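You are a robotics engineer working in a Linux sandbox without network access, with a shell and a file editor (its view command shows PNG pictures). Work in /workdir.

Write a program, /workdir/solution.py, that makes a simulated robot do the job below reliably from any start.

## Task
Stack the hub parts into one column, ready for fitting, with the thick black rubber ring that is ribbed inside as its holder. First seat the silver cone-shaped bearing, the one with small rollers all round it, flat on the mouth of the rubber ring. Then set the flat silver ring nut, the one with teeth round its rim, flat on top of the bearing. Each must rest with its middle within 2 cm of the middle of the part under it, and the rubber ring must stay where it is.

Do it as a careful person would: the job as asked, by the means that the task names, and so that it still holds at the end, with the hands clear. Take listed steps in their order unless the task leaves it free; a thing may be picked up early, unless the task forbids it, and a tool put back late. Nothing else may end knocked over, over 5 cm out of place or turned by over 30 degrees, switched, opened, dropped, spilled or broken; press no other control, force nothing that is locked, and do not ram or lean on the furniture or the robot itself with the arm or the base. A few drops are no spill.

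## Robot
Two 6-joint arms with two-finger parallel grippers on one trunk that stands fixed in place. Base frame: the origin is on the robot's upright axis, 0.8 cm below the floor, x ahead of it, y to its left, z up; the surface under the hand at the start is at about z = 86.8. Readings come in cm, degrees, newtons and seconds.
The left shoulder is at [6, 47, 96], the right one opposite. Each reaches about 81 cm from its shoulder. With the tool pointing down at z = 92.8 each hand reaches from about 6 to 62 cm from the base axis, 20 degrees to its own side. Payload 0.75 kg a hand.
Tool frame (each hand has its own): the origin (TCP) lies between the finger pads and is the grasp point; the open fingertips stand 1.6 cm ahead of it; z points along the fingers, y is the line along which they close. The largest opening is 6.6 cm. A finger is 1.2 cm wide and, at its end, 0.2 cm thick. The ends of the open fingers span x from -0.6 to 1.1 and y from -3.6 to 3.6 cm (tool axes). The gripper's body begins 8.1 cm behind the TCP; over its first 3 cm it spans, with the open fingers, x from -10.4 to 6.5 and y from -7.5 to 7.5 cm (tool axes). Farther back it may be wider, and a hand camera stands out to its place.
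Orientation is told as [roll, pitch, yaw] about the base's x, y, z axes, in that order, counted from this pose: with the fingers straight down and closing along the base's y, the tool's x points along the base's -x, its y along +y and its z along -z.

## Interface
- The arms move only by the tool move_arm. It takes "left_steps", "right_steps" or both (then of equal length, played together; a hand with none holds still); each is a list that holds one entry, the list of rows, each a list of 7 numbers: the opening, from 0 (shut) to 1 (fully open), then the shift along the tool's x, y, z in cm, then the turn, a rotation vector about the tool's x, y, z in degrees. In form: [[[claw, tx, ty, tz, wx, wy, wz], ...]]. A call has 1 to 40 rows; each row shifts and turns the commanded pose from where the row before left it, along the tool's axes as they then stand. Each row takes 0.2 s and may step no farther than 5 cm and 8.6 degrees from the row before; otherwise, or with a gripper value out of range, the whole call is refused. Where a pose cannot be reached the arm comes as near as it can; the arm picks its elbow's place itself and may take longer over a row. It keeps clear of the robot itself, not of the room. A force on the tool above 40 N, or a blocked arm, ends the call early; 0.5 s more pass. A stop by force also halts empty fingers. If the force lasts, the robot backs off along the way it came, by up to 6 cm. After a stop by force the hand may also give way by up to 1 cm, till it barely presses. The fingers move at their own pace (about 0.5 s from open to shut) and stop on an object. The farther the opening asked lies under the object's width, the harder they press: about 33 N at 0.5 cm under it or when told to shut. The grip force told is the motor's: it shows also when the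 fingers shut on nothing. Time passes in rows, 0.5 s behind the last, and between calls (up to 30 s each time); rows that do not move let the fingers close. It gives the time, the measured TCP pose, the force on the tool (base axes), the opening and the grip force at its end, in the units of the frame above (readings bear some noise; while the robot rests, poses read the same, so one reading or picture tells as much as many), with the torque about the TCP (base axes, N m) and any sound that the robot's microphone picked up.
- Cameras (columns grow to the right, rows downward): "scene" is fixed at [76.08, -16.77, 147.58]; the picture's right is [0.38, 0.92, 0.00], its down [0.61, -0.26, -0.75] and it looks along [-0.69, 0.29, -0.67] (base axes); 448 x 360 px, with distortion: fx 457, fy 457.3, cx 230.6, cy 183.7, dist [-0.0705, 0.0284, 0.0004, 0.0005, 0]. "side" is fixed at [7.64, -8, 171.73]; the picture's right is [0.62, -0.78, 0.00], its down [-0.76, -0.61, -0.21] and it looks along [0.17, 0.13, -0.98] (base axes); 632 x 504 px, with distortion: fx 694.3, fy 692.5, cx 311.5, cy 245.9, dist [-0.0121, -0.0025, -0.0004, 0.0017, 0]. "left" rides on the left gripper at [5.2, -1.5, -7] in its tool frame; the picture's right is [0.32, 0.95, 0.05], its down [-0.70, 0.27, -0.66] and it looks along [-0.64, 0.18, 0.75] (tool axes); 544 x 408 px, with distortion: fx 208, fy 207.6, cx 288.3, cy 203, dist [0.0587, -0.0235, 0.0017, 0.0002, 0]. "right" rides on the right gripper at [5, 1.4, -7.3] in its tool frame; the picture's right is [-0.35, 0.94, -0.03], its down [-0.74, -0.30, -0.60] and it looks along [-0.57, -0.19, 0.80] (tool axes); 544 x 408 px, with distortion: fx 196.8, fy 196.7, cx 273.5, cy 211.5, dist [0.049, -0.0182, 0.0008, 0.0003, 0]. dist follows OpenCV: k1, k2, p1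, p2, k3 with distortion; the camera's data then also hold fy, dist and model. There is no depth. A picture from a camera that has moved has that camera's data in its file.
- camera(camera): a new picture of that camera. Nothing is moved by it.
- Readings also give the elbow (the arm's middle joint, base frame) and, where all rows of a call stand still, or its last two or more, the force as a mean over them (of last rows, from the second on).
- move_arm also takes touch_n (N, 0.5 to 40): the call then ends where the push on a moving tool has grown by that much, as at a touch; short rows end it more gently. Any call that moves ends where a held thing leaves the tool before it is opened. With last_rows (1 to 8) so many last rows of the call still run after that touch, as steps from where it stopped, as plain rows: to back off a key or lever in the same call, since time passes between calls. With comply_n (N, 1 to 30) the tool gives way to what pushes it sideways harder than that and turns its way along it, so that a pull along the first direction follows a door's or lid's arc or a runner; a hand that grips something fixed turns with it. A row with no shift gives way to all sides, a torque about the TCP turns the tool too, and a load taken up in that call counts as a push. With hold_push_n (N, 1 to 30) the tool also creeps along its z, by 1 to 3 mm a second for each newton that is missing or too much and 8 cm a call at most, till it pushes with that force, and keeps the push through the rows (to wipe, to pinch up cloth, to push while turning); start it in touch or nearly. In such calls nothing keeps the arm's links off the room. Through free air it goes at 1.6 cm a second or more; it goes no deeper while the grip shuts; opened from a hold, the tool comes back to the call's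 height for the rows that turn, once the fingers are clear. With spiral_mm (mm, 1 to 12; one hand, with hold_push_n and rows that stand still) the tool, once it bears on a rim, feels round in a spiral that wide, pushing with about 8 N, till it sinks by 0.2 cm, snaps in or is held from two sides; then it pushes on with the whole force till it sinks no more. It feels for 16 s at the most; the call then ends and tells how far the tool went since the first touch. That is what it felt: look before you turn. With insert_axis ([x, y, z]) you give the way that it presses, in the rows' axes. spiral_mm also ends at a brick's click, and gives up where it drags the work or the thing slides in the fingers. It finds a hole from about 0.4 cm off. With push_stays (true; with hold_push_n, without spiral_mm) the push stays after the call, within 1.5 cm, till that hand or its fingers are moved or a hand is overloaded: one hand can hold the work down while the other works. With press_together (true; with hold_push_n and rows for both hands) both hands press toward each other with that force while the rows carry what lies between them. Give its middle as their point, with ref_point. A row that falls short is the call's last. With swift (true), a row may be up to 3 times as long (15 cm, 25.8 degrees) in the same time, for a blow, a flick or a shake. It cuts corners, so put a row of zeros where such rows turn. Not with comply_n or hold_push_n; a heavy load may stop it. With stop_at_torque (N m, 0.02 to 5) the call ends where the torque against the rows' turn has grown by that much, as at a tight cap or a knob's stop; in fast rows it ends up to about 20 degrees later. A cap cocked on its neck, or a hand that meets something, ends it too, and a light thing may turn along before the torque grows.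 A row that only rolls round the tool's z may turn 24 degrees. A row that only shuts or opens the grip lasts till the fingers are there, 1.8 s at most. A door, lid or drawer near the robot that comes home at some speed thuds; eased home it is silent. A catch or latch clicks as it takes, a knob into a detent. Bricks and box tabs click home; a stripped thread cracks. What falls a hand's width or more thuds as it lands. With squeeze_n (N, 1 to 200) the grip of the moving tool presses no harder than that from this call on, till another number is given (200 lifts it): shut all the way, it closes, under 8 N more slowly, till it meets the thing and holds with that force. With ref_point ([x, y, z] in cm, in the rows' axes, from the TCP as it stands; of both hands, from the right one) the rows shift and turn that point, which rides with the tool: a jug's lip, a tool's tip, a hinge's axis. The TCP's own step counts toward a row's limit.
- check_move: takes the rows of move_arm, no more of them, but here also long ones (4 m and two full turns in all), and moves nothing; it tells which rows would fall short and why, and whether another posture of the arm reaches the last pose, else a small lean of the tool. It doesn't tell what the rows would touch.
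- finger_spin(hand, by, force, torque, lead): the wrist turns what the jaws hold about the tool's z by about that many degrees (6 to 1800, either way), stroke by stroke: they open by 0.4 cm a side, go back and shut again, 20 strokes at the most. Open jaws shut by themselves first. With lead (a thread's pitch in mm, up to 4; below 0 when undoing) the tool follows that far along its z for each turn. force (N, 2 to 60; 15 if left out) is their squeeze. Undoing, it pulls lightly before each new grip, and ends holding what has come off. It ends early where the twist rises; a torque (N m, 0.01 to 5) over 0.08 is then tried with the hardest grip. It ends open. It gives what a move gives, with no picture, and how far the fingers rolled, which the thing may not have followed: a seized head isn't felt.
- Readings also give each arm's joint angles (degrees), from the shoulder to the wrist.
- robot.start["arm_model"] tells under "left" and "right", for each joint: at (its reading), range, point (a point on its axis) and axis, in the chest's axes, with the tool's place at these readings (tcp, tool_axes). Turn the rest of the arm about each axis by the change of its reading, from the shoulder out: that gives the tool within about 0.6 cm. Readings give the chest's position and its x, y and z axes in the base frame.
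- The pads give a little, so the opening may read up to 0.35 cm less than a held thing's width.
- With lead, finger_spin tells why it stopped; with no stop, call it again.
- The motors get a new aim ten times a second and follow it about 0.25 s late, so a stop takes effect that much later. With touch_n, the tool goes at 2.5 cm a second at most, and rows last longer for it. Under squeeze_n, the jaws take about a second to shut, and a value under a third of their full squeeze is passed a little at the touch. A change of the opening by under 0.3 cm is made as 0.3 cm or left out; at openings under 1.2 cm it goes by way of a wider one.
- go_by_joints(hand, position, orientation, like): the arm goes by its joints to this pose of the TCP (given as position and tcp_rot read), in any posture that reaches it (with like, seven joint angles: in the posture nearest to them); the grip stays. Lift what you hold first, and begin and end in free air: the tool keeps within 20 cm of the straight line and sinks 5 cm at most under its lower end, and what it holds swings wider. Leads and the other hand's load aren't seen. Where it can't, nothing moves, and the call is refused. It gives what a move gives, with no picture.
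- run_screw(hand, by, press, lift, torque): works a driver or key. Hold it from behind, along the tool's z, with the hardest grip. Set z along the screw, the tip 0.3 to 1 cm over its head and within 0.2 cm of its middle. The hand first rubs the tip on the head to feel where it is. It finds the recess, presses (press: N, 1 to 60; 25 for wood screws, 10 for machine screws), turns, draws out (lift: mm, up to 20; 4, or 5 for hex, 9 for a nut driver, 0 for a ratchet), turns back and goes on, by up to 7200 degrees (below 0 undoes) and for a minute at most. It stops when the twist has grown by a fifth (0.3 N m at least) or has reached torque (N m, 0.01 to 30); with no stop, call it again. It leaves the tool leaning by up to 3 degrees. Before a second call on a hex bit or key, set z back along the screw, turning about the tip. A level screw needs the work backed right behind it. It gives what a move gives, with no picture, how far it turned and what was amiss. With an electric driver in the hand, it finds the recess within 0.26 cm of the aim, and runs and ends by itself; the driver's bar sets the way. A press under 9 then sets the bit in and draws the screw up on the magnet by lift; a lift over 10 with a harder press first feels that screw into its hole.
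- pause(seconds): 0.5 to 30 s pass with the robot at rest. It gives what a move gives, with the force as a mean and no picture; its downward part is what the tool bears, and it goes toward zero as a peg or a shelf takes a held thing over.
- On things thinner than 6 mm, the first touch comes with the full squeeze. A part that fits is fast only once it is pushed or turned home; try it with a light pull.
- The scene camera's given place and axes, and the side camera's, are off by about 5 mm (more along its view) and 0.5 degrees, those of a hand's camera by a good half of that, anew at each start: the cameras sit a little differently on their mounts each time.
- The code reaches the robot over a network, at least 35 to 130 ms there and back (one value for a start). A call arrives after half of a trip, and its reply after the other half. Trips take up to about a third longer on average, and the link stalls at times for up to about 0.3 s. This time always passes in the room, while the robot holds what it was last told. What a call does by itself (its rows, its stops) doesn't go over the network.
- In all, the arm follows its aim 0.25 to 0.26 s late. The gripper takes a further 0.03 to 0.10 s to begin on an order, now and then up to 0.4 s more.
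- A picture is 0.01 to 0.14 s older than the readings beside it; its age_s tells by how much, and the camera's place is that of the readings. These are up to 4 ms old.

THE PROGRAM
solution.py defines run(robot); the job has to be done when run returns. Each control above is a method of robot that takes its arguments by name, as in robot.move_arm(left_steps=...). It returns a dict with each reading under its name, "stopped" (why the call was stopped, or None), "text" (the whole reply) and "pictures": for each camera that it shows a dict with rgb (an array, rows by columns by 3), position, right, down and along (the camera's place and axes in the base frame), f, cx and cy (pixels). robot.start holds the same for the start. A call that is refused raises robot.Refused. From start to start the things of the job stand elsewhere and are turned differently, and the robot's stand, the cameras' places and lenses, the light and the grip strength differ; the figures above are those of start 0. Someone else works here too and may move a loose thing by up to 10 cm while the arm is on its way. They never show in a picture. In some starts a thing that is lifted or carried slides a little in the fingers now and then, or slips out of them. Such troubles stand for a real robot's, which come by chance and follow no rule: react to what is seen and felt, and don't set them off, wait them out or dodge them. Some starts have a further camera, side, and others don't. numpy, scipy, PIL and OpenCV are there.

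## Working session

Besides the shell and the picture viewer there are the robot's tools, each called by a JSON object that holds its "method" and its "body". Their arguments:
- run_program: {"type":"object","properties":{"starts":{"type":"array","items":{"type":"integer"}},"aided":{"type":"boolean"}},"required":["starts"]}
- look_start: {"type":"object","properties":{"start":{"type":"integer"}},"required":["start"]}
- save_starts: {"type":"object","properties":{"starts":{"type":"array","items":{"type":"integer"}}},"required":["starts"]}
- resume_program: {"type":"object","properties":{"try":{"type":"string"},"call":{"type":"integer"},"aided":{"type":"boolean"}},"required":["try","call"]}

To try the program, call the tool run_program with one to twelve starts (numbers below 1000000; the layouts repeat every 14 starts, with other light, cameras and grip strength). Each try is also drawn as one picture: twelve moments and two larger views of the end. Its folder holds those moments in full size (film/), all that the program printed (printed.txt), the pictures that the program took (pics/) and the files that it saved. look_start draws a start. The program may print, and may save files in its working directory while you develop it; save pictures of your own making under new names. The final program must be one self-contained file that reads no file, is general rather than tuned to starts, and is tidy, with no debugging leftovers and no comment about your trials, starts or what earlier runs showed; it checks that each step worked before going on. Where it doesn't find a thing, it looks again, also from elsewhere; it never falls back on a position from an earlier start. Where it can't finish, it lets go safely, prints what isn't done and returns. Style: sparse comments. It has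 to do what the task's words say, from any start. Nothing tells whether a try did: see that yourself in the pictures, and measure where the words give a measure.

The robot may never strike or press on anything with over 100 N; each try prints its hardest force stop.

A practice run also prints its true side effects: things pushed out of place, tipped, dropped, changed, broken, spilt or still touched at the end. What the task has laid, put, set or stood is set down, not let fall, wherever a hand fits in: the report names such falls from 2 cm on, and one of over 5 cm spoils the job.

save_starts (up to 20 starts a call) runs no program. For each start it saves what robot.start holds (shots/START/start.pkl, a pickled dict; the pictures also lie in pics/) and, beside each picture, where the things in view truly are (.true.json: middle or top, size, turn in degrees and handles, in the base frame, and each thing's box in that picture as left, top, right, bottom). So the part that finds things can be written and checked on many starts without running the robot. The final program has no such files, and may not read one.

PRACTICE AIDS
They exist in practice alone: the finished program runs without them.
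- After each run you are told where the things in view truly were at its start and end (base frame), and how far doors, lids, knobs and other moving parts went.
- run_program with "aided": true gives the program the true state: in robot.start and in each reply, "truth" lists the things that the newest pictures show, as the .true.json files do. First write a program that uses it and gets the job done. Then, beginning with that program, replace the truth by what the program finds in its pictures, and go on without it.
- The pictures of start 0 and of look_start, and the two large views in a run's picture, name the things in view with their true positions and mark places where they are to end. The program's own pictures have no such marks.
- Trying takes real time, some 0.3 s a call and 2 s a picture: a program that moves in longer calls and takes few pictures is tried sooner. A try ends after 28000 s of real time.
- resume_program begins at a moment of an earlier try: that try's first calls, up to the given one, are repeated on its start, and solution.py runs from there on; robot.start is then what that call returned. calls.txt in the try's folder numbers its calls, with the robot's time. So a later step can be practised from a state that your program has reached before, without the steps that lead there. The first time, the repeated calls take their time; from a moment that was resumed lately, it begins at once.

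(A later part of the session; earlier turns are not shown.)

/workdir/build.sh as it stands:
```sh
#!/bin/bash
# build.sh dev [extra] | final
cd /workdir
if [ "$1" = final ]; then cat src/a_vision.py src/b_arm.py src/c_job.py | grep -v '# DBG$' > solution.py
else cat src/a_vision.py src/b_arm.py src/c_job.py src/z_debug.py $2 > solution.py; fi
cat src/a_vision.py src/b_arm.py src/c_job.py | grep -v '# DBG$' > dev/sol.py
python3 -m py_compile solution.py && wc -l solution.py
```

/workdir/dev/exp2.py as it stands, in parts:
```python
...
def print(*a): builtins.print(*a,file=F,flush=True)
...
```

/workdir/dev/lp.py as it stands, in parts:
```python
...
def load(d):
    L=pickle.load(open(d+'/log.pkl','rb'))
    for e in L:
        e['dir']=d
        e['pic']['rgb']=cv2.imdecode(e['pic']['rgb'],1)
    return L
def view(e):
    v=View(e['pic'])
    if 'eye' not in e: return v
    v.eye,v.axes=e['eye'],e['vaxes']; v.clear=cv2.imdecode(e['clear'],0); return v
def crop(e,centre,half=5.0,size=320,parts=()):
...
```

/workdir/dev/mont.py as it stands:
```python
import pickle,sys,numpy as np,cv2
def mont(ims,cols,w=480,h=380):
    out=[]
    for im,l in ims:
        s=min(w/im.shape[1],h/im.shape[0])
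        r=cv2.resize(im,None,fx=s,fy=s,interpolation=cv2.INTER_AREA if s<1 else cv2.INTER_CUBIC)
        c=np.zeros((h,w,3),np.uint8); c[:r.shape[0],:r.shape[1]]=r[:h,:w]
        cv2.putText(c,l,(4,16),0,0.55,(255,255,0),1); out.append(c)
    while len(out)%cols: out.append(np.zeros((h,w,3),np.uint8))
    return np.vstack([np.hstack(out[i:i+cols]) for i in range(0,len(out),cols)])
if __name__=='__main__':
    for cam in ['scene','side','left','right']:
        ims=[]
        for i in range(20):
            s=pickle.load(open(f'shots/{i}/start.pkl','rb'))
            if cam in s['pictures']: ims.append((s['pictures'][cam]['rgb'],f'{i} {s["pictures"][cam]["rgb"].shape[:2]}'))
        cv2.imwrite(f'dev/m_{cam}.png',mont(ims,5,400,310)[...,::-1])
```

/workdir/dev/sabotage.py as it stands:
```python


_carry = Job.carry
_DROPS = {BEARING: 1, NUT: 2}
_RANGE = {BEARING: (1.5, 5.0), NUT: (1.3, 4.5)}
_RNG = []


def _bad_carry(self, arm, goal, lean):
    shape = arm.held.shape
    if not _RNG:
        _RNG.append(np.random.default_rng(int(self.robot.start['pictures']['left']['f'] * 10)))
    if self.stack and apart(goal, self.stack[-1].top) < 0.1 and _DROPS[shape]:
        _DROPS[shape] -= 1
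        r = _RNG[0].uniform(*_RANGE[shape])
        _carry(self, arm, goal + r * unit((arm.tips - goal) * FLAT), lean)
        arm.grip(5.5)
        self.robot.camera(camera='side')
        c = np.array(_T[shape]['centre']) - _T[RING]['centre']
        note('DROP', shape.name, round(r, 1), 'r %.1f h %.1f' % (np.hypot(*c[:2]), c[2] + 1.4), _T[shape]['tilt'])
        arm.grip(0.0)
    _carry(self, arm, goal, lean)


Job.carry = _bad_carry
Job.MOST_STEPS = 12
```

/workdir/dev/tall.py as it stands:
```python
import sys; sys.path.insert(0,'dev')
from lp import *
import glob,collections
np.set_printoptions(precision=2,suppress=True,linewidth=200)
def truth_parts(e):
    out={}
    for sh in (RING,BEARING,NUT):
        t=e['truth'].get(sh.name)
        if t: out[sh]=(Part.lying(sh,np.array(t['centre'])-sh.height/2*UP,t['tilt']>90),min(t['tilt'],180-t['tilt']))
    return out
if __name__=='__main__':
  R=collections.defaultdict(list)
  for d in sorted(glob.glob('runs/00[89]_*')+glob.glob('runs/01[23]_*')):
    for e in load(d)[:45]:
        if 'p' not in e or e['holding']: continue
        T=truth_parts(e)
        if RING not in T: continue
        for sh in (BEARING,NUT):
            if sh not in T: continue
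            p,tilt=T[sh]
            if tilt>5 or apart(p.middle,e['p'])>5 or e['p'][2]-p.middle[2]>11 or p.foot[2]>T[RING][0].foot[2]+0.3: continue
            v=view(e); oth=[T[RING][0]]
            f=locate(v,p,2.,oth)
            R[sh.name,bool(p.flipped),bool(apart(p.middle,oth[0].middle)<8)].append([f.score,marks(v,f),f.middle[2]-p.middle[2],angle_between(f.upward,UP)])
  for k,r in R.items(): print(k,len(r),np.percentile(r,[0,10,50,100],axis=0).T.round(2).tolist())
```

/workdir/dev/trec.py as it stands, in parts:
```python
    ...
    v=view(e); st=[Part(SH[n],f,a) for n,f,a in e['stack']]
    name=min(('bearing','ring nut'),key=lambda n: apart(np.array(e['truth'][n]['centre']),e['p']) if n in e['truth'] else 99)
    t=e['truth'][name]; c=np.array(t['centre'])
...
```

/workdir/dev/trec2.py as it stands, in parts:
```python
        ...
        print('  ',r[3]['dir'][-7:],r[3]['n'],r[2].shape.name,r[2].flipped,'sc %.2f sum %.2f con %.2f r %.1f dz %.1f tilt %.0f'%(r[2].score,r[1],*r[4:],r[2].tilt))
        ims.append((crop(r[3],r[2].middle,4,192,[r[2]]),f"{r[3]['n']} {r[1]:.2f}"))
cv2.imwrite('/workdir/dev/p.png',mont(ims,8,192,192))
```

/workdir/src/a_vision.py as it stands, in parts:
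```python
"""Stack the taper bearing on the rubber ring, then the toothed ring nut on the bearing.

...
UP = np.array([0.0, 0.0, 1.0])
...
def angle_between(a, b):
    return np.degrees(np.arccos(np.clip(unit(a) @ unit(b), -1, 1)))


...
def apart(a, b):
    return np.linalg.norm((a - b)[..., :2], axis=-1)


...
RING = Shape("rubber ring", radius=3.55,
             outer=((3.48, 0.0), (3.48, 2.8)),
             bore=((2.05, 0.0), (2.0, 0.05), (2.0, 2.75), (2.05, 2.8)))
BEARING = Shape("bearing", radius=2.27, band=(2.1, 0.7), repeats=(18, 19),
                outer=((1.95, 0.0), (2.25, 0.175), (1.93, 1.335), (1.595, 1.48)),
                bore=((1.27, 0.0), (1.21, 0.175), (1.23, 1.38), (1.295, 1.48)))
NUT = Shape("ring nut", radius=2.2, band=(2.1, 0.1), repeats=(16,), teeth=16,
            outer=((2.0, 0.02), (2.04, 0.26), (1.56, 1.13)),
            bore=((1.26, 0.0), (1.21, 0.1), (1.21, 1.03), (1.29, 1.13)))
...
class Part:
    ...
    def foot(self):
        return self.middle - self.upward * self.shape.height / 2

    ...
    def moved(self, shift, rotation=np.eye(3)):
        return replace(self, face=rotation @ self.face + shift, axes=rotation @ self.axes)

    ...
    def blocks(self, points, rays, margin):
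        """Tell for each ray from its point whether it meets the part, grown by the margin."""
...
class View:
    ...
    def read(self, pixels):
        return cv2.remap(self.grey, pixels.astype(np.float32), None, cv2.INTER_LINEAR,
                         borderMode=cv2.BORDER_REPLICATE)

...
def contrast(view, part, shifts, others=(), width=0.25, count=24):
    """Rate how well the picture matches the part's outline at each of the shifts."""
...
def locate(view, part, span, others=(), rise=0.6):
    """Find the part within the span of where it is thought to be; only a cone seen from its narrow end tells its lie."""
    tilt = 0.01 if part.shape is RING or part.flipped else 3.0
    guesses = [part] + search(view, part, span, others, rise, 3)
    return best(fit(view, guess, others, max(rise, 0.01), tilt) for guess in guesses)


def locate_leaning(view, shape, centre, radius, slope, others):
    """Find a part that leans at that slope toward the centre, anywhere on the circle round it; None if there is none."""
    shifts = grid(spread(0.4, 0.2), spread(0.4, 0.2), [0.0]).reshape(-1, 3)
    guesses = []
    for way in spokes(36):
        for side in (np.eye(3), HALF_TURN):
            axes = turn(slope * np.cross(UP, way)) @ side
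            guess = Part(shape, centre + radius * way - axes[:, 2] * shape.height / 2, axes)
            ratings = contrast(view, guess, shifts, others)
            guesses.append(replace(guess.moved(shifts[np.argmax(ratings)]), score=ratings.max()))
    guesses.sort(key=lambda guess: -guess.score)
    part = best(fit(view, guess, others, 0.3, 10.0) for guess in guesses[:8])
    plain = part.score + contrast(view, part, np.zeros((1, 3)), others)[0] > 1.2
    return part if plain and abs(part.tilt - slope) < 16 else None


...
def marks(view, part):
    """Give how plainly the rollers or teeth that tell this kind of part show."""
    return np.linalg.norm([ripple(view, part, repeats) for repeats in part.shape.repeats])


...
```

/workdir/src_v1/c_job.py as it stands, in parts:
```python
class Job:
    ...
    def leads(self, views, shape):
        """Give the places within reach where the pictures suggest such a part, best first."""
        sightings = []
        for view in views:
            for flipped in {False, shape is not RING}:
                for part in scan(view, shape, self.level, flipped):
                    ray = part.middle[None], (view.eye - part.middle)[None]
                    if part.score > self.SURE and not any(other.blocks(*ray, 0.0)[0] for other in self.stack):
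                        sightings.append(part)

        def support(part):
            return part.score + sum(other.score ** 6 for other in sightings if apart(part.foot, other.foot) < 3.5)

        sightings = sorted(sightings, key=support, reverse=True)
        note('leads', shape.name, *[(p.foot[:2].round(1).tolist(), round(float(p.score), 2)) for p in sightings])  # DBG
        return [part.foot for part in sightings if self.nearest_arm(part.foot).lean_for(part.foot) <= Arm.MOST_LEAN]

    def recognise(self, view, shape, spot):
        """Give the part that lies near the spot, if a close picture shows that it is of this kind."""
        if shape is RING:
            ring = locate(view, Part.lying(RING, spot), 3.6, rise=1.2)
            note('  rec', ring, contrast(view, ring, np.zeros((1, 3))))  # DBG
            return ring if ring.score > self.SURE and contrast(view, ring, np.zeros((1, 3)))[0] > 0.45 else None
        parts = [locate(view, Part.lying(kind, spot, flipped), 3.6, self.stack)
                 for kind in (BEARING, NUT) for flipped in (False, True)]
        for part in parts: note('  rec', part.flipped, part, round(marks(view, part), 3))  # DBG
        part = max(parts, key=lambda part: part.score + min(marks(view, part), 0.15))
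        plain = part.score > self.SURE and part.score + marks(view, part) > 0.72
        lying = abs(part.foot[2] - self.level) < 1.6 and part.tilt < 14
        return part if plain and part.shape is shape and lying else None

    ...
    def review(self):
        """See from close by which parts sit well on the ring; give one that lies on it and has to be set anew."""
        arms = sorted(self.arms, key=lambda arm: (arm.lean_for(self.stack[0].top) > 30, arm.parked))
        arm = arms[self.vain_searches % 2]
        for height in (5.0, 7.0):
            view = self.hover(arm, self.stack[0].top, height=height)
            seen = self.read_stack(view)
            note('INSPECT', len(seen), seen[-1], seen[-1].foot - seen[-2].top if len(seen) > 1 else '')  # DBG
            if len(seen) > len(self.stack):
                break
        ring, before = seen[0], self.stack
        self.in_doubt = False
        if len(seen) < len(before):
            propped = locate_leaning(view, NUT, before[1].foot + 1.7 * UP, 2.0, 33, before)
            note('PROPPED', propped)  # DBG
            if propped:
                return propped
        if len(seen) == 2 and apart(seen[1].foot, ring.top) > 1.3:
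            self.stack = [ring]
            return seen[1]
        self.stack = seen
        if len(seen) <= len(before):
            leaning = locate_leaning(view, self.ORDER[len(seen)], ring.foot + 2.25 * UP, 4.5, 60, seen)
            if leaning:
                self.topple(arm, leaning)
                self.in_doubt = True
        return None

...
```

View /workdir/dev/p.png

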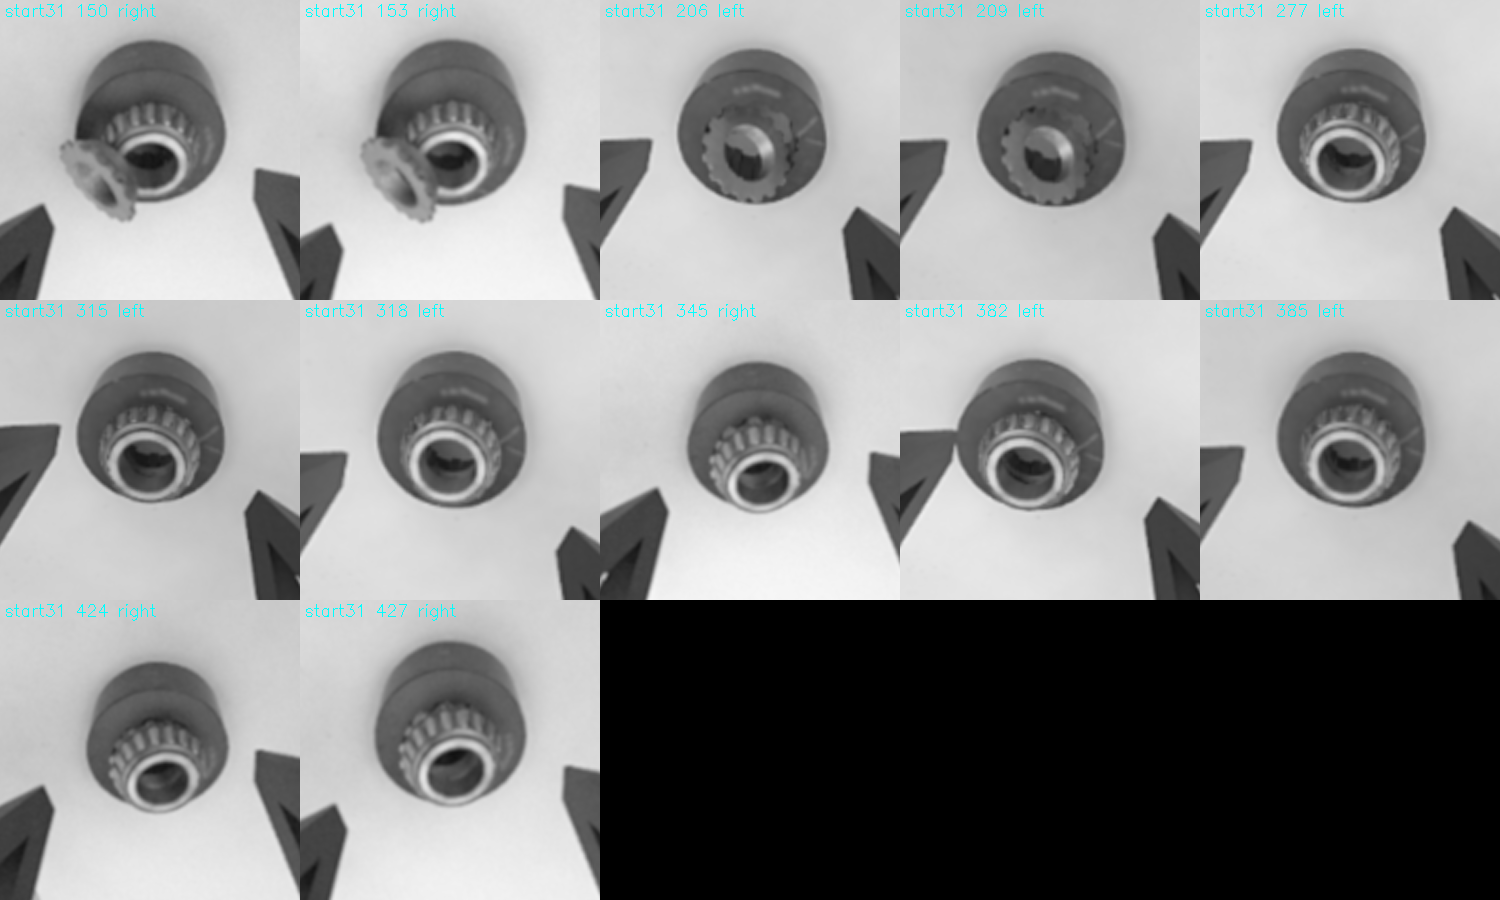

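```bash
cd /workdir && cat > dev/tprop.py <<'EOF'
import sys,glob
sys.path.insert(0,'/workdir/dev')
from lp import *
import re,inspect,time
src=inspect.getsource(sol.locate_leaning).split('    plain =')[0]+'    return part, contrast(view, part, np.zeros((1, 3)), others)[0]\n'
exec(src.replace('def locate_leaning','def ll'),globals())
SH={s.name:s for s in (RING,BEARING,NUT)}
R=[]
for d in sorted(glob.glob('runs/01[0-9]_start*')):
    try: L=load(d)
    except Exception: continue
    seen=[]
    for e in L:
        if 'vaxes' not in e or not(e['tags'][0].startswith('_insp') or e['tags'][0]=='hover' and e['tags'][1] not in('find','pick')) or len(e.get('stack',()))<2 or e['holding']: continue
        T=e['truth']; c=np.array(T['ring nut']['centre'])-T['rubber ring']['centre']; b=np.array(T['bearing']['centre'])-T['rubber ring']['centre']
        if np.hypot(*b[:2])>1 or abs(b[2]-2.15)>0.2: continue
        prop=c[2]>2 and 10<T['ring nut']['tilt']<170
        if c[2]>2 and not prop: continue
        key=np.r_[e['p'],c]
        if any(abs(key-k).max()<1 for k in seen): continue
        seen.append(key)
        v=view(e); st=[Part(SH[n],f,a) for n,f,a in e['stack']][:2]
        r=locate(v,st[0],2.6,st[1:],rise=0.8); st=[p.moved(r.face-st[0].face) for p in st]
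        p,con=ll(v,NUT,st[1].foot+1.6*UP,2.1,36,st)
        R.append((prop,p.score+con,p,e,con,np.hypot(*c[:2]),c[2]-1.4,T['ring nut']['tilt'],np.linalg.norm(p.middle-st[0].middle-c),apart(p.middle,st[1].middle),st))
ims=[]
for right in (True,False):
    rr=sorted([r for r in R if r[0]==right],key=lambda r:r[1]*(1 if right else -1))
    print(right,len(rr))
    for r in rr[:8 if not right else 16]:
        print('  ',r[3]['dir'][5:],r[3]['n'],r[2].flipped,'sc %.2f sum %.2f con %.2f true r %.1f h %.1f tilt %.0f err %.1f r %.1f | tilt %.0f'%(r[2].score,r[1],*r[4:10],r[2].tilt))
        ims.append((crop(r[3],r[2].middle,4.5,192,[r[2],*r[10]]),f"{r[3]['n']} {r[1]:.2f}"))
cv2.imwrite('/workdir/dev/p.png',mont(ims,8,192,192))
EOF
python3 dev/tprop.py
```

```text
True 6
   016_start16 302 True sc 0.47 sum 0.95 con 0.48 true r 2.3 h 1.5 tilt 138 err 5.2 r 2.7 | tilt 48
   016_start16 333 True sc 0.54 sum 1.01 con 0.47 true r 2.3 h 1.5 tilt 138 err 3.4 r 2.9 | tilt 16
   016_start16 274 True sc 0.66 sum 1.10 con 0.44 true r 2.3 h 1.5 tilt 138 err 0.2 r 2.1 | tilt 42
   016_start16 277 True sc 0.71 sum 1.14 con 0.43 true r 2.3 h 1.5 tilt 138 err 0.2 r 2.1 | tilt 41
   016_start31 150 True sc 0.59 sum 1.17 con 0.58 true r 2.2 h 1.4 tilt 138 err 1.9 r 2.2 | tilt 39
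   016_start31 153 True sc 0.77 sum 1.37 con 0.60 true r 2.2 h 1.4 tilt 138 err 0.1 r 2.2 | tilt 41
False 30
   016_start33 232 False sc 0.71 sum 1.27 con 0.56 true r 8.0 h -2.3 tilt 180 err 9.8 r 2.4 | tilt 45
   016_start29 108 False sc 0.72 sum 1.25 con 0.53 true r 13.0 h -2.2 tilt 0 err 13.8 r 2.3 | tilt 38
   016_start33 190 False sc 0.55 sum 1.16 con 0.61 true r 8.0 h -2.3 tilt 180 err 10.8 r 2.0 | tilt 50
   016_start31 117 False sc 0.63 sum 1.15 con 0.51 true r 9.9 h -2.3 tilt 180 err 10.0 r 2.0 | tilt 39
   015_start26 126 True sc 0.52 sum 1.11 con 0.59 true r 12.2 h -2.2 tilt 0 err 12.8 r 1.6 | tilt 35
   015_start16 452 True sc 0.54 sum 1.10 con 0.56 true r 12.3 h -2.3 tilt 0 err 14.2 r 1.7 | tilt 37
   015_start16 111 True sc 0.54 sum 1.09 con 0.56 true r 12.3 h -2.3 tilt 0 err 14.5 r 1.8 | tilt 38
   016_start28 140 True sc 0.51 sum 1.07 con 0.57 true r 9.1 h -2.2 tilt 180 err 10.8 r 2.0 | tilt 45
```

View /workdir/dev/p.png

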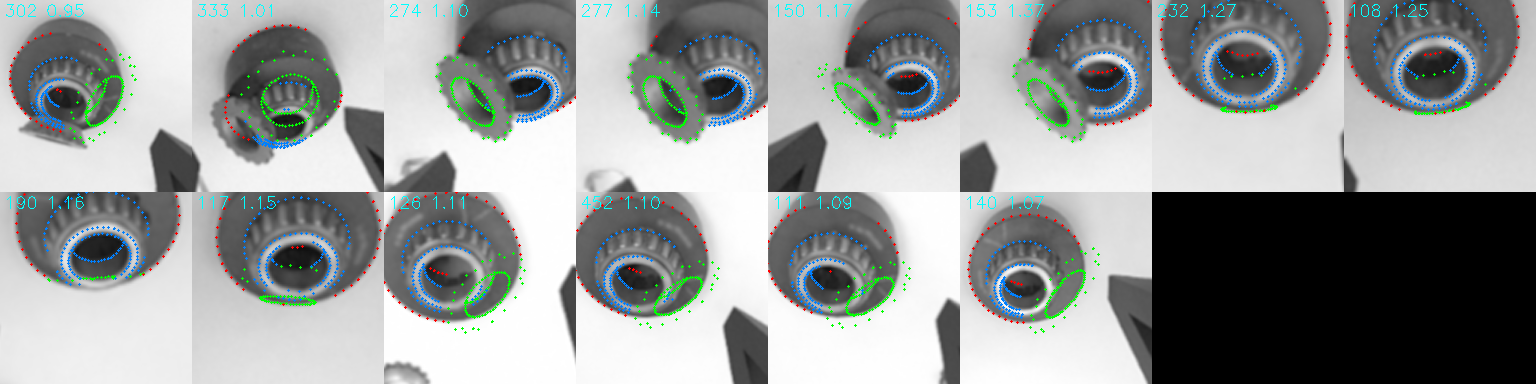

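```bash
cd /workdir && cat dev/tlean.py | head -40; python3 - <<'EOF'
s=open('/workdir/src/a_vision.py').read()
s=s.replace('''            ratings = contrast(view, guess, shifts, others)
            guesses.append(replace(guess.moved(shifts[np.argmax(ratings)]), score=ratings.max()))
''','''            if abs(angle_between(view.eye - guess.middle, guess.upward) - 90) > 20:
                ratings = contrast(view, guess, shifts, others)
                guesses.append(replace(guess.moved(shifts[np.argmax(ratings)]), score=ratings.max()))
''')
open('/workdir/src/a_vision.py','w').write(s)
EOF
./build.sh dev >/dev/null; sed -i 's/1.6\*UP,2.1,36/1.55*UP,2.1,38/' dev/tprop.py; python3 dev/tprop.py
```

```text
import sys,time; sys.path.insert(0,'dev')
from tall import *
def leaning(view, shape, centre, radius, slope, others):
    guesses = []
    shifts = grid(*[spread(0.4, 0.2)] * 2, [0.0]).reshape(-1, 3)
    for way in spokes(36):
        for side in (np.eye(3), HALF_TURN):
            axes = turn(slope * np.cross(UP, way)) @ side
            guess = Part(shape, centre + radius * way - axes[:, 2] * shape.height / 2, axes)
            rating = contrast(view, guess, shifts, others)
            guesses.append(replace(guess.moved(shifts[np.argmax(rating)]), score=rating.max()))
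    guesses.sort(key=lambda guess: -guess.score)
    return best(fit(view, guess, others, 0.3, 10.0) for guess in guesses[:4]), guesses[0].score
P=[];Ng=[]
for d in sorted(glob.glob('runs/00[89]_*')+glob.glob('runs/01[23]_*')):
    for e in load(d):
        if 'p' not in e or e['holding'] or e['tags'][0] not in('hover','_inspect'): continue
        T=truth_parts(e)
        if RING not in T or apart(e['p'],T[RING][0].middle)>6: continue
        v=view(e); ring=locate(v,T[RING][0],2.4,tilt=0.01)
        lean=[sh for sh in (BEARING,NUT) if sh in T and T[sh][1]>12 and apart(T[sh][0].middle,T[RING][0].middle)<7]
        oth=[ring]
        if BEARING in T and apart(T[BEARING][0].middle,T[RING][0].middle)<2: oth.append(T[BEARING][0].moved(ring.face-T[RING][0].face))
        for sh in lean or ([NUT] if len(oth)>1 else [BEARING,NUT]):
            if not lean and NUT in T and apart(T[NUT][0].middle,T[RING][0].middle)<3: continue
            f,c=leaning(v,sh,ring.foot+2.25*UP,4.5,60,oth)
            c2=contrast(v,f,np.zeros((1,3)),oth)[0]
            if lean:
                q=T[sh][0].middle-T[RING][0].foot
                az=np.degrees(np.arctan2(np.cross((v.eye-ring.foot)*FLAT,q*FLAT)[2],((v.eye-ring.foot)*FLAT)@q))
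                P.append([abs(az),sh is NUT,f.score,c,c2,apart(f.middle-ring.foot,q),angle_between(f.upward,UP),ring.score])
            else: Ng.append([f.score,c,c2,angle_between(f.upward,UP)])
P=np.array(P); print(P[np.argsort(P[:,0])][::2]); print(P.min(0),P.max(0)); print(np.percentile(Ng,[50,90,97,100],axis=0),len(Ng))
True 6
   016_start16 274 True sc 0.67 sum 1.11 con 0.44 true r 2.3 h 1.5 tilt 138 err 0.1 r 2.1 | tilt 42
   016_start16 302 True sc 0.61 sum 1.15 con 0.54 true r 2.3 h 1.5 tilt 138 err 3.9 r 1.9 | tilt 41
   016_start16 277 True sc 0.73 sum 1.16 con 0.43 true r 2.3 h 1.5 tilt 138 err 0.2 r 2.1 | tilt 41
   016_start16 333 True sc 0.72 sum 1.30 con 0.58 true r 2.3 h 1.5 tilt 138 err 0.3 r 2.2 | tilt 42
   016_start31 153 True sc 0.78 sum 1.39 con 0.61 true r 2.2 h 1.4 tilt 138 err 0.1 r 2.2 | tilt 41
   016_start31 150 True sc 0.80 sum 1.50 con 0.69 true r 2.2 h 1.4 tilt 138 err 0.1 r 2.2 | tilt 42
False 30
   016_start34 107 True sc 0.54 sum 1.16 con 0.62 true r 11.0 h -2.2 tilt 180 err 12.9 r 2.3 | tilt 45
   016_start31 120 True sc 0.58 sum 1.15 con 0.57 true r 9.9 h -2.3 tilt 180 err 12.6 r 1.9 | tilt 44
   016_start34 193 True sc 0.54 sum 1.15 con 0.61 true r 11.0 h -2.2 tilt 180 err 12.8 r 1.7 | tilt 47
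   016_start31 117 True sc 0.59 sum 1.12 con 0.53 true r 9.9 h -2.3 tilt 180 err 12.5 r 1.9 | tilt 44
   015_start16 111 True sc 0.56 sum 1.12 con 0.55 true r 12.3 h -2.3 tilt 0 err 14.7 r 1.8 | tilt 38
   016_start33 190 False sc 0.53 sum 1.11 con 0.58 true r 8.0 h -2.3 tilt 180 err 8.3 r 2.6 | tilt 51
   016_start28 179 True sc 0.55 sum 1.10 con 0.54 true r 9.8 h -2.2 tilt 0 err 10.9 r 2.1 | tilt 46
   016_start33 232 True sc 0.56 sum 1.09 con 0.53 true r 8.0 h -2.3 tilt 180 err 8.8 r 2.7 | tilt 51
```

```bash
cd /workdir && python3 - <<'EOF'
s=open('dev/tlean.py').read()
i=s.index('def leaning'); j=s.index('P=[];Ng')
s=s[:i]+'''import inspect
src=inspect.getsource(sol.locate_leaning).split('    plain =')[0]+'    return part, marks(view,part)\\n'
exec(src.replace('def locate_leaning','def leaning'),globals())
'''+s[j:].replace(',tilt=0.01','')
s=s.replace("glob.glob('runs/01[23]_*')","glob.glob('runs/01[236]_*')").replace("    for e in load(d):\n","    seen=[]\n    for e in load(d):\n").replace("        v=view(e); ring","        key=np.r_[e['p'],[x for sh in (BEARING,NUT) for x in (T[sh][0].middle if sh in T else np.zeros(3))]]\n        if any(abs(key-k).max()<1 for k in seen): continue\n        seen.append(key)\n        v=view(e); ring").replace("[::2]","")
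open('dev/tlean.py','w').write(s)
EOF
time python3 dev/tlean.py
```

```text
[[  0.3    0.     0.79   0.23   0.7    0.18  57.93   0.83]
 [  0.84   1.     0.64   0.01   0.55   0.21  59.56   0.83]
 [  6.85   0.     0.75   0.25   0.75   0.12  56.1    0.95]
 [  8.4    1.     0.71   0.02   0.7    0.16  61.57   0.85]
 [ 10.8    0.     0.8    0.25   0.76   0.14  56.33   0.87]
 [ 11.26   1.     0.68   0.03   0.67   0.15  65.82   0.85]
 [ 11.98   0.     0.76   0.26   0.82   0.21  47.67   0.95]
 [ 12.91   0.     0.78   0.23   0.7    0.19  55.76   0.89]
 [ 13.66   1.     0.58   0.02   0.59   0.05  63.05   0.84]
 [ 24.46   0.     0.78   0.27   0.76   0.15  56.4    0.91]
 [ 24.97   0.     0.8    0.3    0.82   0.15  56.36   0.98]
 [ 26.42   0.     0.83   0.3    0.79   0.4   59.55   0.88]
 [ 28.2    0.     0.88   0.29   0.8    0.24  55.22   0.87]
 [ 31.05   0.     0.84   0.27   0.74   0.38  59.73   0.85]
 [ 33.84   0.     0.86   0.29   0.74   0.12  57.45   0.91]
 [ 35.92   1.     0.75   0.08   0.66   0.37  67.32   0.88]
 [ 35.96   0.     0.93   0.31   0.78   0.17  57.44   0.91]
 [ 36.13   1.     0.62   0.02   0.62   0.13  64.17   0.86]
 [ 37.45   0.     0.79   0.31   0.78   0.18  48.32   0.91]
 [ 37.7    0.     0.76   0.27   0.76   0.15  55.82   0.86]
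 [ 38.08   0.     0.77   0.28   0.68   0.17  59.95   0.89]
 [ 39.92   1.     0.63   0.01   0.59   0.32  68.33   0.88]
 [ 41.54   0.     0.71   0.26   0.71   0.14  56.57   0.89]
 [ 43.13   1.     0.75   0.02   0.63   0.18  65.96   0.8 ]
 [ 45.01   1.     0.72   0.01   0.58   0.23  67.29   0.9 ]
 [ 49.57   0.     0.76   0.28   0.79   0.17  59.2    0.85]
 [ 52.92   1.     0.68   0.02   0.64   0.14  64.13   0.77]
 [ 53.79   1.     0.82   0.03   0.72   0.46  64.62   0.92]
 [ 57.53   1.     0.69   0.02   0.6    0.24  64.25   0.85]
 [ 61.78   0.     0.71   0.24   0.78   0.22  57.75   0.83]
 [ 68.58   1.     0.68   0.09   0.58   0.11  61.56   0.93]
 [ 72.78   1.     0.52   0.08   0.6    0.23  67.54   0.8 ]
 [ 73.99   0.     0.83   0.31   0.83   0.13  57.08   0.86]
 [ 75.47   1.     0.44   0.02   0.79   4.53  61.52   0.59]
 [ 77.54   0.     0.35   0.04   0.29   0.95  62.52   0.88]
 [ 78.57   1.     0.28   0.02   0.26   2.05  65.44   0.45]
 [ 79.67   1.     0.33   0.01   0.37   4.84  68.43   0.67]
 [ 80.58   0.     0.3    0.02   0.49   0.31  59.7    0.93]
 [ 82.87   1.     0.4    0.02   0.34   0.85  60.32   0.86]
 [ 83.58   0.     0.38   0.03   0.29   1.45  57.18   0.93]
 [ 83.59   1.     0.4    0.01   0.32   1.28  61.99   0.9 ]
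 [ 86.07   0.     0.37   0.15   0.33   0.52  67.07   0.9 ]
 [ 88.72   0.     0.36   0.03   0.26   2.41  73.73   0.87]
 [ 90.25   0.     0.32   0.03   0.27   1.11  60.47   0.89]
 [ 93.01   0.     0.33   0.07   0.38   1.31  59.19   0.88]
 [ 93.76   1.     0.4    0.02   0.28   2.82  66.63   0.86]
 [ 94.39   1.     0.48   0.02   0.5    1.28  56.11   0.74]
 [ 94.99   1.     0.37   0.01   0.31   1.47  66.23   0.8 ]
 [ 96.84   1.     0.34   0.08   0.38   1.41  68.53   0.9 ]
 [ 97.22   1.     0.29   0.02   0.32   2.64  80.9    0.73]
 [ 97.98   1.     0.24   0.04   0.18   2.79  55.     0.68]
 [100.03   1.     0.31   0.06   0.26   6.65  61.62   0.84]
 [102.28   0.     0.59   0.05   0.45   2.88  86.62   0.9 ]
 [106.38   1.     0.36   0.06   0.38   2.52  72.8    0.88]
 [119.22   1.     0.32   0.02   0.18   4.81  85.07   0.92]
 [125.13   1.     0.34   0.01   0.23   3.84  76.26   0.94]
 [141.89   1.     0.2    0.04   0.16   8.37  56.37   0.91]
 [142.21   0.     0.25   0.06   0.19   8.29  67.72   0.95]
 [143.11   1.     0.2    0.01   0.22   4.9   79.96   0.89]
 [145.57   0.     0.2    0.04   0.25   7.57  69.83   0.94]
 [146.65   1.     0.24   0.02   0.23   4.19  77.12   0.98]
 [147.55   1.     0.27   0.01   0.22   4.07  81.41   1.  ]
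 [158.74   1.     0.2    0.01   0.2    7.98  65.77   0.96]
 [160.83   1.     0.39   0.02   0.24   4.86  82.82   0.78]
 [174.07   1.     0.25   0.01   0.28   5.46  65.35   0.85]
 [177.73   1.     0.26   0.03   0.32   6.36  67.62   0.85]]
[ 0.3   0.    0.2   0.01  0.16  0.05 47.67  0.45] [177.73   1.     0.93   0.31   0.83   8.37  86.62   1.  ]
[[ 0.26  0.02  0.23 70.15]
 [ 0.4   0.07  0.37 84.66]
 [ 0.48  0.08  0.42 87.99]
 [ 0.57  0.11  0.65 89.73]] 168
real	1m43.649s
user	1m41.872s
sys	0m1.076s
```

```bash
cd /workdir && python3 - <<'EOF'
s=open('/workdir/src/a_vision.py').read()
s=s.replace('''def locate_leaning(view, shape, centre, radius, slope, others):
    """Find a part that leans at that slope toward the centre, anywhere on the circle round it; None if there is none."""
''','''def locate_leaning(view, shape, centre, radius, slope, others, edgewise=True):
    """Find a part that leans at that slope toward the centre, anywhere on the circle round it."""
''')
s=s.replace("            if abs(angle_between(view.eye - guess.middle, guess.upward) - 90) > 20:","            if edgewise or abs(angle_between(view.eye - guess.middle, guess.upward) - 90) > 20:")
open('/workdir/src/a_vision.py','w').write(s)
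s=open('/workdir/src/c_job.py').read()
s=s.replace("other.blocks(*ray, 0.0)[0]","other.blocks(*ray, 1.3)[0]")
s=s.replace('''        part = max(parts, key=lambda part: part.score + min(marks(view, part), 0.15))
        plain = part.score > self.SURE and part.score + marks(view, part) > 0.72
        lying = abs(part.foot[2] - self.level) < 1.6 and part.tilt < 14
''','''        part = max(parts, key=lambda part: part.score + marks(view, part))
        plain = part.score > self.SURE and part.score + marks(view, part) > 0.68
        lying = abs(part.foot[2] - self.level) < 1.6 and part.tilt < 14 and apart(part.foot, self.stack[0].foot) > 4.2
''')
s=s.replace('''        if len(seen) < len(before):
            propped = locate_leaning(view, NUT, before[1].foot + 1.7 * UP, 2.0, 33, before)
''','''        if NUT in self.taken and len(before) == 2 and (len(seen) == 1 or len(seen) == 2 and self.vain_searches):
            propped = locate_leaning(view, NUT, before[1].foot + 1.6 * UP, 2.1, 36, before, edgewise=False)
''')
open('/workdir/src/c_job.py','w').write(s)
EOF
./build.sh dev dev/sabotage.py
```

```text
1187 solution.py
```

{"method": "run_program", "body": {"starts": [16,31,33,34,35,36], "aided": true}}

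```text
start 16: the program ran to its end; ended at 489 s after 388 calls; force stops 0; side effects: none; picture: runs/018_start16/film.png
truly, at the start (base frame, cm): taper roller bearing middle [40.1, 15.7, 87.6], turned -34.0 degrees; ribbed rubber ring middle [41.5, 3.4, 88.3], turned 47.0 degrees; toothed ring nut middle [41.6, -7.4, 87.4], turned 126.0 degrees; rusty stud hook middle [61.7, 19.1, 88.0], turned -113.0 degrees; push-fit air connector middle [64.6, -12.2, 88.2], turned 170.0 degrees; rusty mounting plate middle [64.2, -5.7, 87.5], turned -54.0 degrees; long guard bracket middle [62.9, 10.6, 87.8], turned -140.0 degrees; adjustable link rod middle [65.5, 7.1, 87.9], turned 134.0 degrees; bolt gauge block middle [59.6, -40.1, 89.4], turned -92.0 degrees; parts scale tare button middle [53.6, 46.9, 88.8], slid to -0.0 (shut 0.0, open 0.2); rod end middle [70.4, 12.0, 87.6], turned 134.0 degrees; air tube middle [72.6, -19.1, 87.4]; stepped clamp middle [68.8, 29.7, 87.5], turned -11.0 degrees; slide clip middle [72.3, 20.2, 87.4], turned -142.0 degrees; grey mounting plate middle [72.5, 2.9, 87.7], turned 52.0 degrees
truly, at the end (base frame, cm): taper roller bearing middle [41.6, 3.5, 90.4], turned -47.0 degrees; ribbed rubber ring middle [41.5, 3.4, 88.3], turned 47.0 degrees; toothed ring nut middle [43.8, 0.0, 88.9], turned -136.0 degrees; parts scale tare button middle [53.6, 46.9, 88.8], slid to -0.0 (shut 0.0, open 0.2); bolt gauge block middle [59.6, -40.1, 89.4], turned -92.0 degrees; parts scale middle [61.7, 53.2, 87.8], turned -85.0 degrees; rusty stud hook middle [61.7, 19.1, 88.0], turned -113.0 degrees; sorting tray middle [61.8, -55.0, 88.6], turned -85.0 degrees; stepped clamp middle [68.8, 29.7, 87.5], turned -11.0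 degrees; sorting tray middle [71.9, -40.9, 88.6], turned -89.0 degrees; push-fit air connector middle [64.6, -12.2, 88.2], turned 170.0 degrees; long guard bracket middle [62.9, 10.6, 87.8], turned -140.0 degrees
truly, parts that move: parts scale tare button slides from 0 (shut) to 2 (open) mm: -0 at the start, -0 to -0 on the way, -0 at the end
Setback: the bearing left the fingers
Setback: the ring nut left the fingers
Setback: the ring nut left the fingers
Setback: the ring nut is nowhere to be seen
Setback: the ring nut is nowhere to be seen
Setback: the ring nut is nowhere to be seen
Setback: the ring nut is nowhere to be seen
Setback: the ring nut is nowhere to be seen
Setback: the ring nut is nowhere to be seen
Setback: the ring nut is nowhere to be seen
Setback: the ring nut is nowhere to be seen
Not done: the ring nut is not seen on the stack.

start 31: the program ran to its end; ended at 525 s after 395 calls; force stops 0; side effects: none; picture: runs/018_start31/film.png
truly, at the start (base frame, cm): taper roller bearing middle [38.5, 14.7, 87.3], turned 11.0 degrees; ribbed rubber ring middle [37.1, 2.0, 88.0], turned 80.0 degrees; toothed ring nut middle [52.9, -5.4, 87.1], turned 83.0 degrees; push-fit air connector middle [65.1, -14.7, 87.9], turned 166.0 degrees; rusty mounting plate middle [65.2, -8.2, 87.2], turned -58.0 degrees; long guard bracket middle [63.2, 7.8, 87.5], turned -142.0 degrees; bolt gauge block middle [54.6, -41.4, 89.1], turned -92.0 degrees; rusty stud hook middle [67.0, 15.4, 87.7], turned -159.0 degrees; adjustable link rod middle [67.5, 4.5, 87.6], turned 130.0 degrees; stepped clamp middle [70.1, 22.7, 87.2], turned 30.0 degrees; air tube middle [72.5, -22.2, 87.1]; grey mounting plate middle [73.7, -0.3, 87.4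], turned 56.0 degrees
truly, at the end (base frame, cm): 
truly, parts that move: parts scale tare button slides from 0 (shut) to 2 (open) mm: -0 at the start, -0 to -0 on the way, -0 at the end
Setback: the bearing left the fingers
Setback: the ring nut left the fingers
Setback: the ring nut left the fingers
Setback: the ring nut is nowhere to be seen
Setback: the ring nut is nowhere to be seen
Setback: the ring nut is nowhere to be seen
Setback: the ring nut is nowhere to be seen
Setback: the ring nut is nowhere to be seen
Setback: the ring nut is nowhere to be seen
Not done: the ring nut is not seen on the stack.

start 33: the program ran to its end; ended at 617 s after 453 calls; force stops 0; side effects: none; picture: runs/018_start33/film.png
truly, at the start (base frame, cm): taper roller bearing middle [47.2, 19.6, 85.8], turned 53.0 degrees; ribbed rubber ring middle [39.5, 4.7, 86.5], turned -91.0 degrees; toothed ring nut middle [37.3, -10.1, 85.6], turned -88.0 degrees; rusty stud hook middle [60.4, 8.0, 86.2], turned -80.0 degrees; long guard bracket middle [62.0, 6.0, 86.0], turned -146.0 degrees; stepped clamp middle [66.6, 20.1, 85.7], turned 28.0 degrees; adjustable link rod middle [64.2, 2.3, 86.1], turned 129.0 degrees; parts scale tare button middle [56.2, 44.6, 87.0], slid to -0.0 (shut 0.0, open 0.2); push-fit air connector middle [61.4, -16.8, 86.4], turned 164.0 degrees; rusty mounting plate middle [61.6, -10.3, 85.7], turned -59.0 degrees; rod end middle [69.6, 6.6, 85.8], turned 129.0 degrees
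truly, at the end (base frame, cm): taper roller bearing middle [39.5, 4.8, 88.3], turned -64.0 degrees; ribbed rubber ring middle [39.5, 4.7, 86.5], turned -91.0 degrees; toothed ring nut middle [39.5, -0.1, 87.2], turned -31.0 degrees; bolt gauge block middle [54.8, -45.7, 87.6], turned -92.0 degrees; parts scale tare button middle [56.2, 44.6, 87.0], slid to -0.0 (shut 0.0, open 0.2); sorting tray middle [54.2, -59.1, 86.8], turned -90.0 degrees; six by twenty hex bolt middle [66.4, -42.9, 85.9], turned -80.0 degrees; sorting tray middle [65.8, -46.1, 86.8], turned -94.0 degrees; push-fit air connector middle [61.4, -16.8, 86.4], turned 164.0 degrees; parts scale middle [65.4, 49.0, 86.0], turned -97.0 degrees; six by twenty hex bolt middle [68.7, -43.0, 85.9], turned 91.0 degrees; stepped clamp middle [66.6, 20.1, 85.7], turned 28.0 degrees; air tube middle [68.6, -24.5, 85.6]; rusty mounting plate middle [61.6, -10.3, 85.7], turned -59.0 degrees; rusty stud hook middle [60.4, 8.0, 86.2], turned -80.0 degrees; sorting tray middle [65.2, -59.6, 86.8], turned -92.0 degrees
truly, parts that move: parts scale tare button slides from 0 (shut) to 2 (open) mm: -0 at the start, -0 to -0 on the way, -0 at the end
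Setback: the bearing left the fingers
Setback: the bearing is nowhere to be seen
Setback: the bearing is nowhere to be seen
Setback: the bearing is nowhere to be seen
Setback: the ring nut left the fingers
Setback: the bearing is nowhere to be seen
Setback: the bearing is nowhere to be seen
Setback: the ring nut is nowhere to be seen
Setback: the bearing is nowhere to be seen
Setback: the ring nut is nowhere to be seen
Setback: the bearing is nowhere to be seen
Not done: the bearing is not seen on the stack.
Not done: the ring nut is not seen on the stack.

start 34: the program ran to its end; ended at 234 s after 214 calls; force stops 0; side effects: none; picture: runs/018_start34/film.png
truly, at the start (base frame, cm): taper roller bearing middle [38.7, 28.5, 87.5], turned 72.0 degrees; ribbed rubber ring middle [38.0, 13.8, 88.1], turned 153.0 degrees; toothed ring nut middle [47.4, 8.9, 87.3], turned 88.0 degrees; rusty stud hook middle [57.4, 21.7, 87.9], turned -119.0 degrees; rusty mounting plate middle [61.1, -2.0, 87.4], turned -55.0 degrees; push-fit air connector middle [61.3, -8.5, 88.1], turned 169.0 degrees; stepped clamp middle [61.5, 29.9, 87.4], turned -1.0 degrees; adjustable link rod middle [62.6, 10.8, 87.7], turned 133.0 degrees; long guard bracket middle [60.1, 14.3, 87.6], turned -141.0 degrees; parts scale middle [59.2, 55.9, 87.6], turned -95.0 degrees; grey mounting plate middle [69.6, 7.0, 87.6], turned 71.0 degrees
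truly, at the end (base frame, cm): taper roller bearing middle [38.0, 13.6, 90.0], turned -68.0 degrees; ribbed rubber ring middle [37.9, 13.7, 88.1], turned 156.0 degrees; toothed ring nut middle [34.2, 17.2, 88.4], turned -3.0 degrees; bolt gauge block middle [57.2, -37.8, 89.2], turned -87.0 degrees; sorting tray middle [57.8, -51.3, 88.5], turned -85.0 degrees; rusty stud hook middle [57.4, 21.7, 87.9], turned -119.0 degrees; stepped clamp middle [61.5, 29.9, 87.4], turned -1.0 degrees; parts scale middle [59.2, 55.9, 87.6], turned -95.0 degrees; sorting tray middle [68.2, -37.3, 88.5], turned -89.0 degrees; six by twenty hex bolt middle [68.6, -34.0, 87.5], turned -75.0 degrees; long guard bracket middle [60.1, 14.3, 87.6], turned -141.0 degrees; eight millimetre nut middle [69.0, -47.2, 87.5], turned -87.0 degrees; six by twenty hex bolt middle [70.9, -34.0, 87.5], turned 95.0 degrees; channel bracket middle [70.4, 37.8, 88.6], turned 88.0 degrees; sorting tray middle [68.8, -50.8, 88.5], turned -87.0 degrees; slide clip middle [69.6, 23.8, 87.2], turned -143.0 degrees
truly, parts that move: parts scale tare button slides from 0 (shut) to 2 (open) mm: -0 at the start, -0 to -0 on the way, -0 at the end
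Setback: the bearing left the fingers
Setback: the ring nut left the fingers
Setback: the ring nut left the fingers
Setback: the ring nut is nowhere to be seen
Done: the bearing sits on the rubber ring, and the ring nut on the bearing.

start 35: the program ran to its end; ended at 523 s after 396 calls; force stops 0; side effects: none; picture: runs/018_start35/film.png
truly, at the start (base frame, cm): taper roller bearing middle [32.9, 8.0, 86.1], turned 55.0 degrees; ribbed rubber ring middle [42.0, 4.3, 86.8], turned 123.0 degrees; toothed ring nut middle [46.5, -26.4, 85.9], turned 103.0 degrees; push-fit air connector middle [62.6, -22.4, 86.7], turned 160.0 degrees; rusty mounting plate middle [63.4, -16.0, 86.0], turned -64.0 degrees
truly, at the end (base frame, cm): taper roller bearing middle [41.9, 4.6, 88.6], turned -100.0 degrees; ribbed rubber ring middle [41.8, 4.6, 86.8], turned 120.0 degrees; toothed ring nut middle [37.6, 0.5, 85.9], turned -137.0 degrees; bolt gauge block middle [53.7, -50.7, 87.9], turned -97.0 degrees; parts scale tare button middle [62.0, 39.0, 87.3], slid to -0.0 (shut 0.0, open 0.2); push-fit air connector middle [62.6, -22.4, 86.7], turned 160.0 degrees; sorting tray middle [52.0, -64.1, 87.1], turned -95.0 degrees; six by twenty hex bolt middle [65.5, -48.8, 86.2], turned -85.0 degrees; sorting tray middle [64.6, -52.0, 87.1], turned -99.0 degrees; air tube middle [69.2, -30.7, 85.9]; rusty mounting plate middle [63.4, -16.0, 86.0], turned -64.0 degrees; six by twenty hex bolt middle [67.8, -49.2, 86.2], turned 86.0 degrees; parts scale middle [71.4, 43.0, 86.3], turned -100.0 degrees; eight millimetre washer middle [54.3, -68.4, 85.8], turned -107.0 degrees
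truly, parts that move: parts scale tare button slides from 0 (shut) to 2 (open) mm: -0 at the start, -0 to -0 on the way, -0 at the end
Setback: the bearing left the fingers
Setback: the bearing is nowhere to be seen
Setback: the bearing is nowhere to be seen
Setback: the bearing is nowhere to be seen
Setback: the bearing is nowhere to be seen
Setback: the ring nut left the fingers
Setback: the ring nut is nowhere to be seen
Setback: the bearing is nowhere to be seen
Setback: the ring nut is nowhere to be seen
Setback: the bearing is nowhere to be seen
Not done: the bearing is not seen on the stack.
Not done: the ring nut is not seen on the stack.

start 36: the program ran to its end; ended at 563 s after 464 calls; force stops 0; side effects: none; picture: runs/018_start36/film.png
truly, at the start (base frame, cm): taper roller bearing middle [28.4, 24.1, 86.8], turned 35.0 degrees; ribbed rubber ring middle [36.7, 13.1, 87.5], turned -61.0 degrees; toothed ring nut middle [44.3, -12.5, 86.6], turned 166.0 degrees; rusty stud hook middle [60.0, 19.6, 87.2], turned -126.0 degrees; parts scale tare button middle [55.2, 43.2, 88.0], slid to -0.0 (shut 0.0, open 0.2); long guard bracket middle [61.7, 11.5, 87.0], turned -138.0 degrees; adjustable link rod middle [64.4, 8.2, 87.1], turned 137.0 degrees; stepped clamp middle [68.2, 27.5, 86.7], turned 22.0 degrees; rusty mounting plate middle [63.7, -4.7, 86.7], turned -51.0 degrees; push-fit air connector middle [64.4, -11.2, 87.4], turned 173.0 degrees; rod end middle [69.2, 13.2, 86.8], turned 137.0 degrees; parts scale middle [57.5, 53.2, 87.0], turned -46.0 degrees; slide clip middle [71.9, 21.0, 86.6], turned -162.0 degrees
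truly, at the end (base frame, cm): taper roller bearing middle [36.8, 13.1, 89.6], turned 30.0 degrees; ribbed rubber ring middle [36.7, 13.2, 87.5], turned -61.0 degrees; toothed ring nut middle [37.2, 13.0, 90.9], turned -157.0 degrees; bolt gauge block middle [62.0, -40.7, 88.6], turned -84.0 degrees; parts scale middle [57.5, 53.2, 87.0], turned -46.0 degrees; rusty stud hook middle [60.0, 19.6, 87.2], turned -126.0 degrees; sorting tray middle [63.4, -54.1, 87.8], turned -82.0 degrees; stepped clamp middle [68.2, 27.5, 86.7], turned 22.0 degrees; long guard bracket middle [61.7, 11.5, 87.0], turned -138.0 degrees; channel bracket middle [72.9, 35.7, 87.9], turned 88.0 degrees; sorting tray middle [73.0, -39.5, 87.8], turned -86.0 degrees; push-fit air connector middle [64.4, -11.2, 87.4], turned 173.0 degrees
truly, parts that move: parts scale tare button slides from 0 (shut) to 2 (open) mm: -0 at the start, -0 to -0 on the way, -0 at the end
Setback: the bearing left the fingers
Setback: the ring nut left the fingers
Setback: the ring nut left the fingers
Setback: the ring nut is nowhere to be seen
Setback: the ring nut is nowhere to be seen
Setback: the ring nut is nowhere to be seen
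Setback: the ring nut is nowhere to be seen
Setback: the ring nut is nowhere to be seen
Setback: the ring nut is nowhere to be seen
Not done: the ring nut is not seen on the stack.
```

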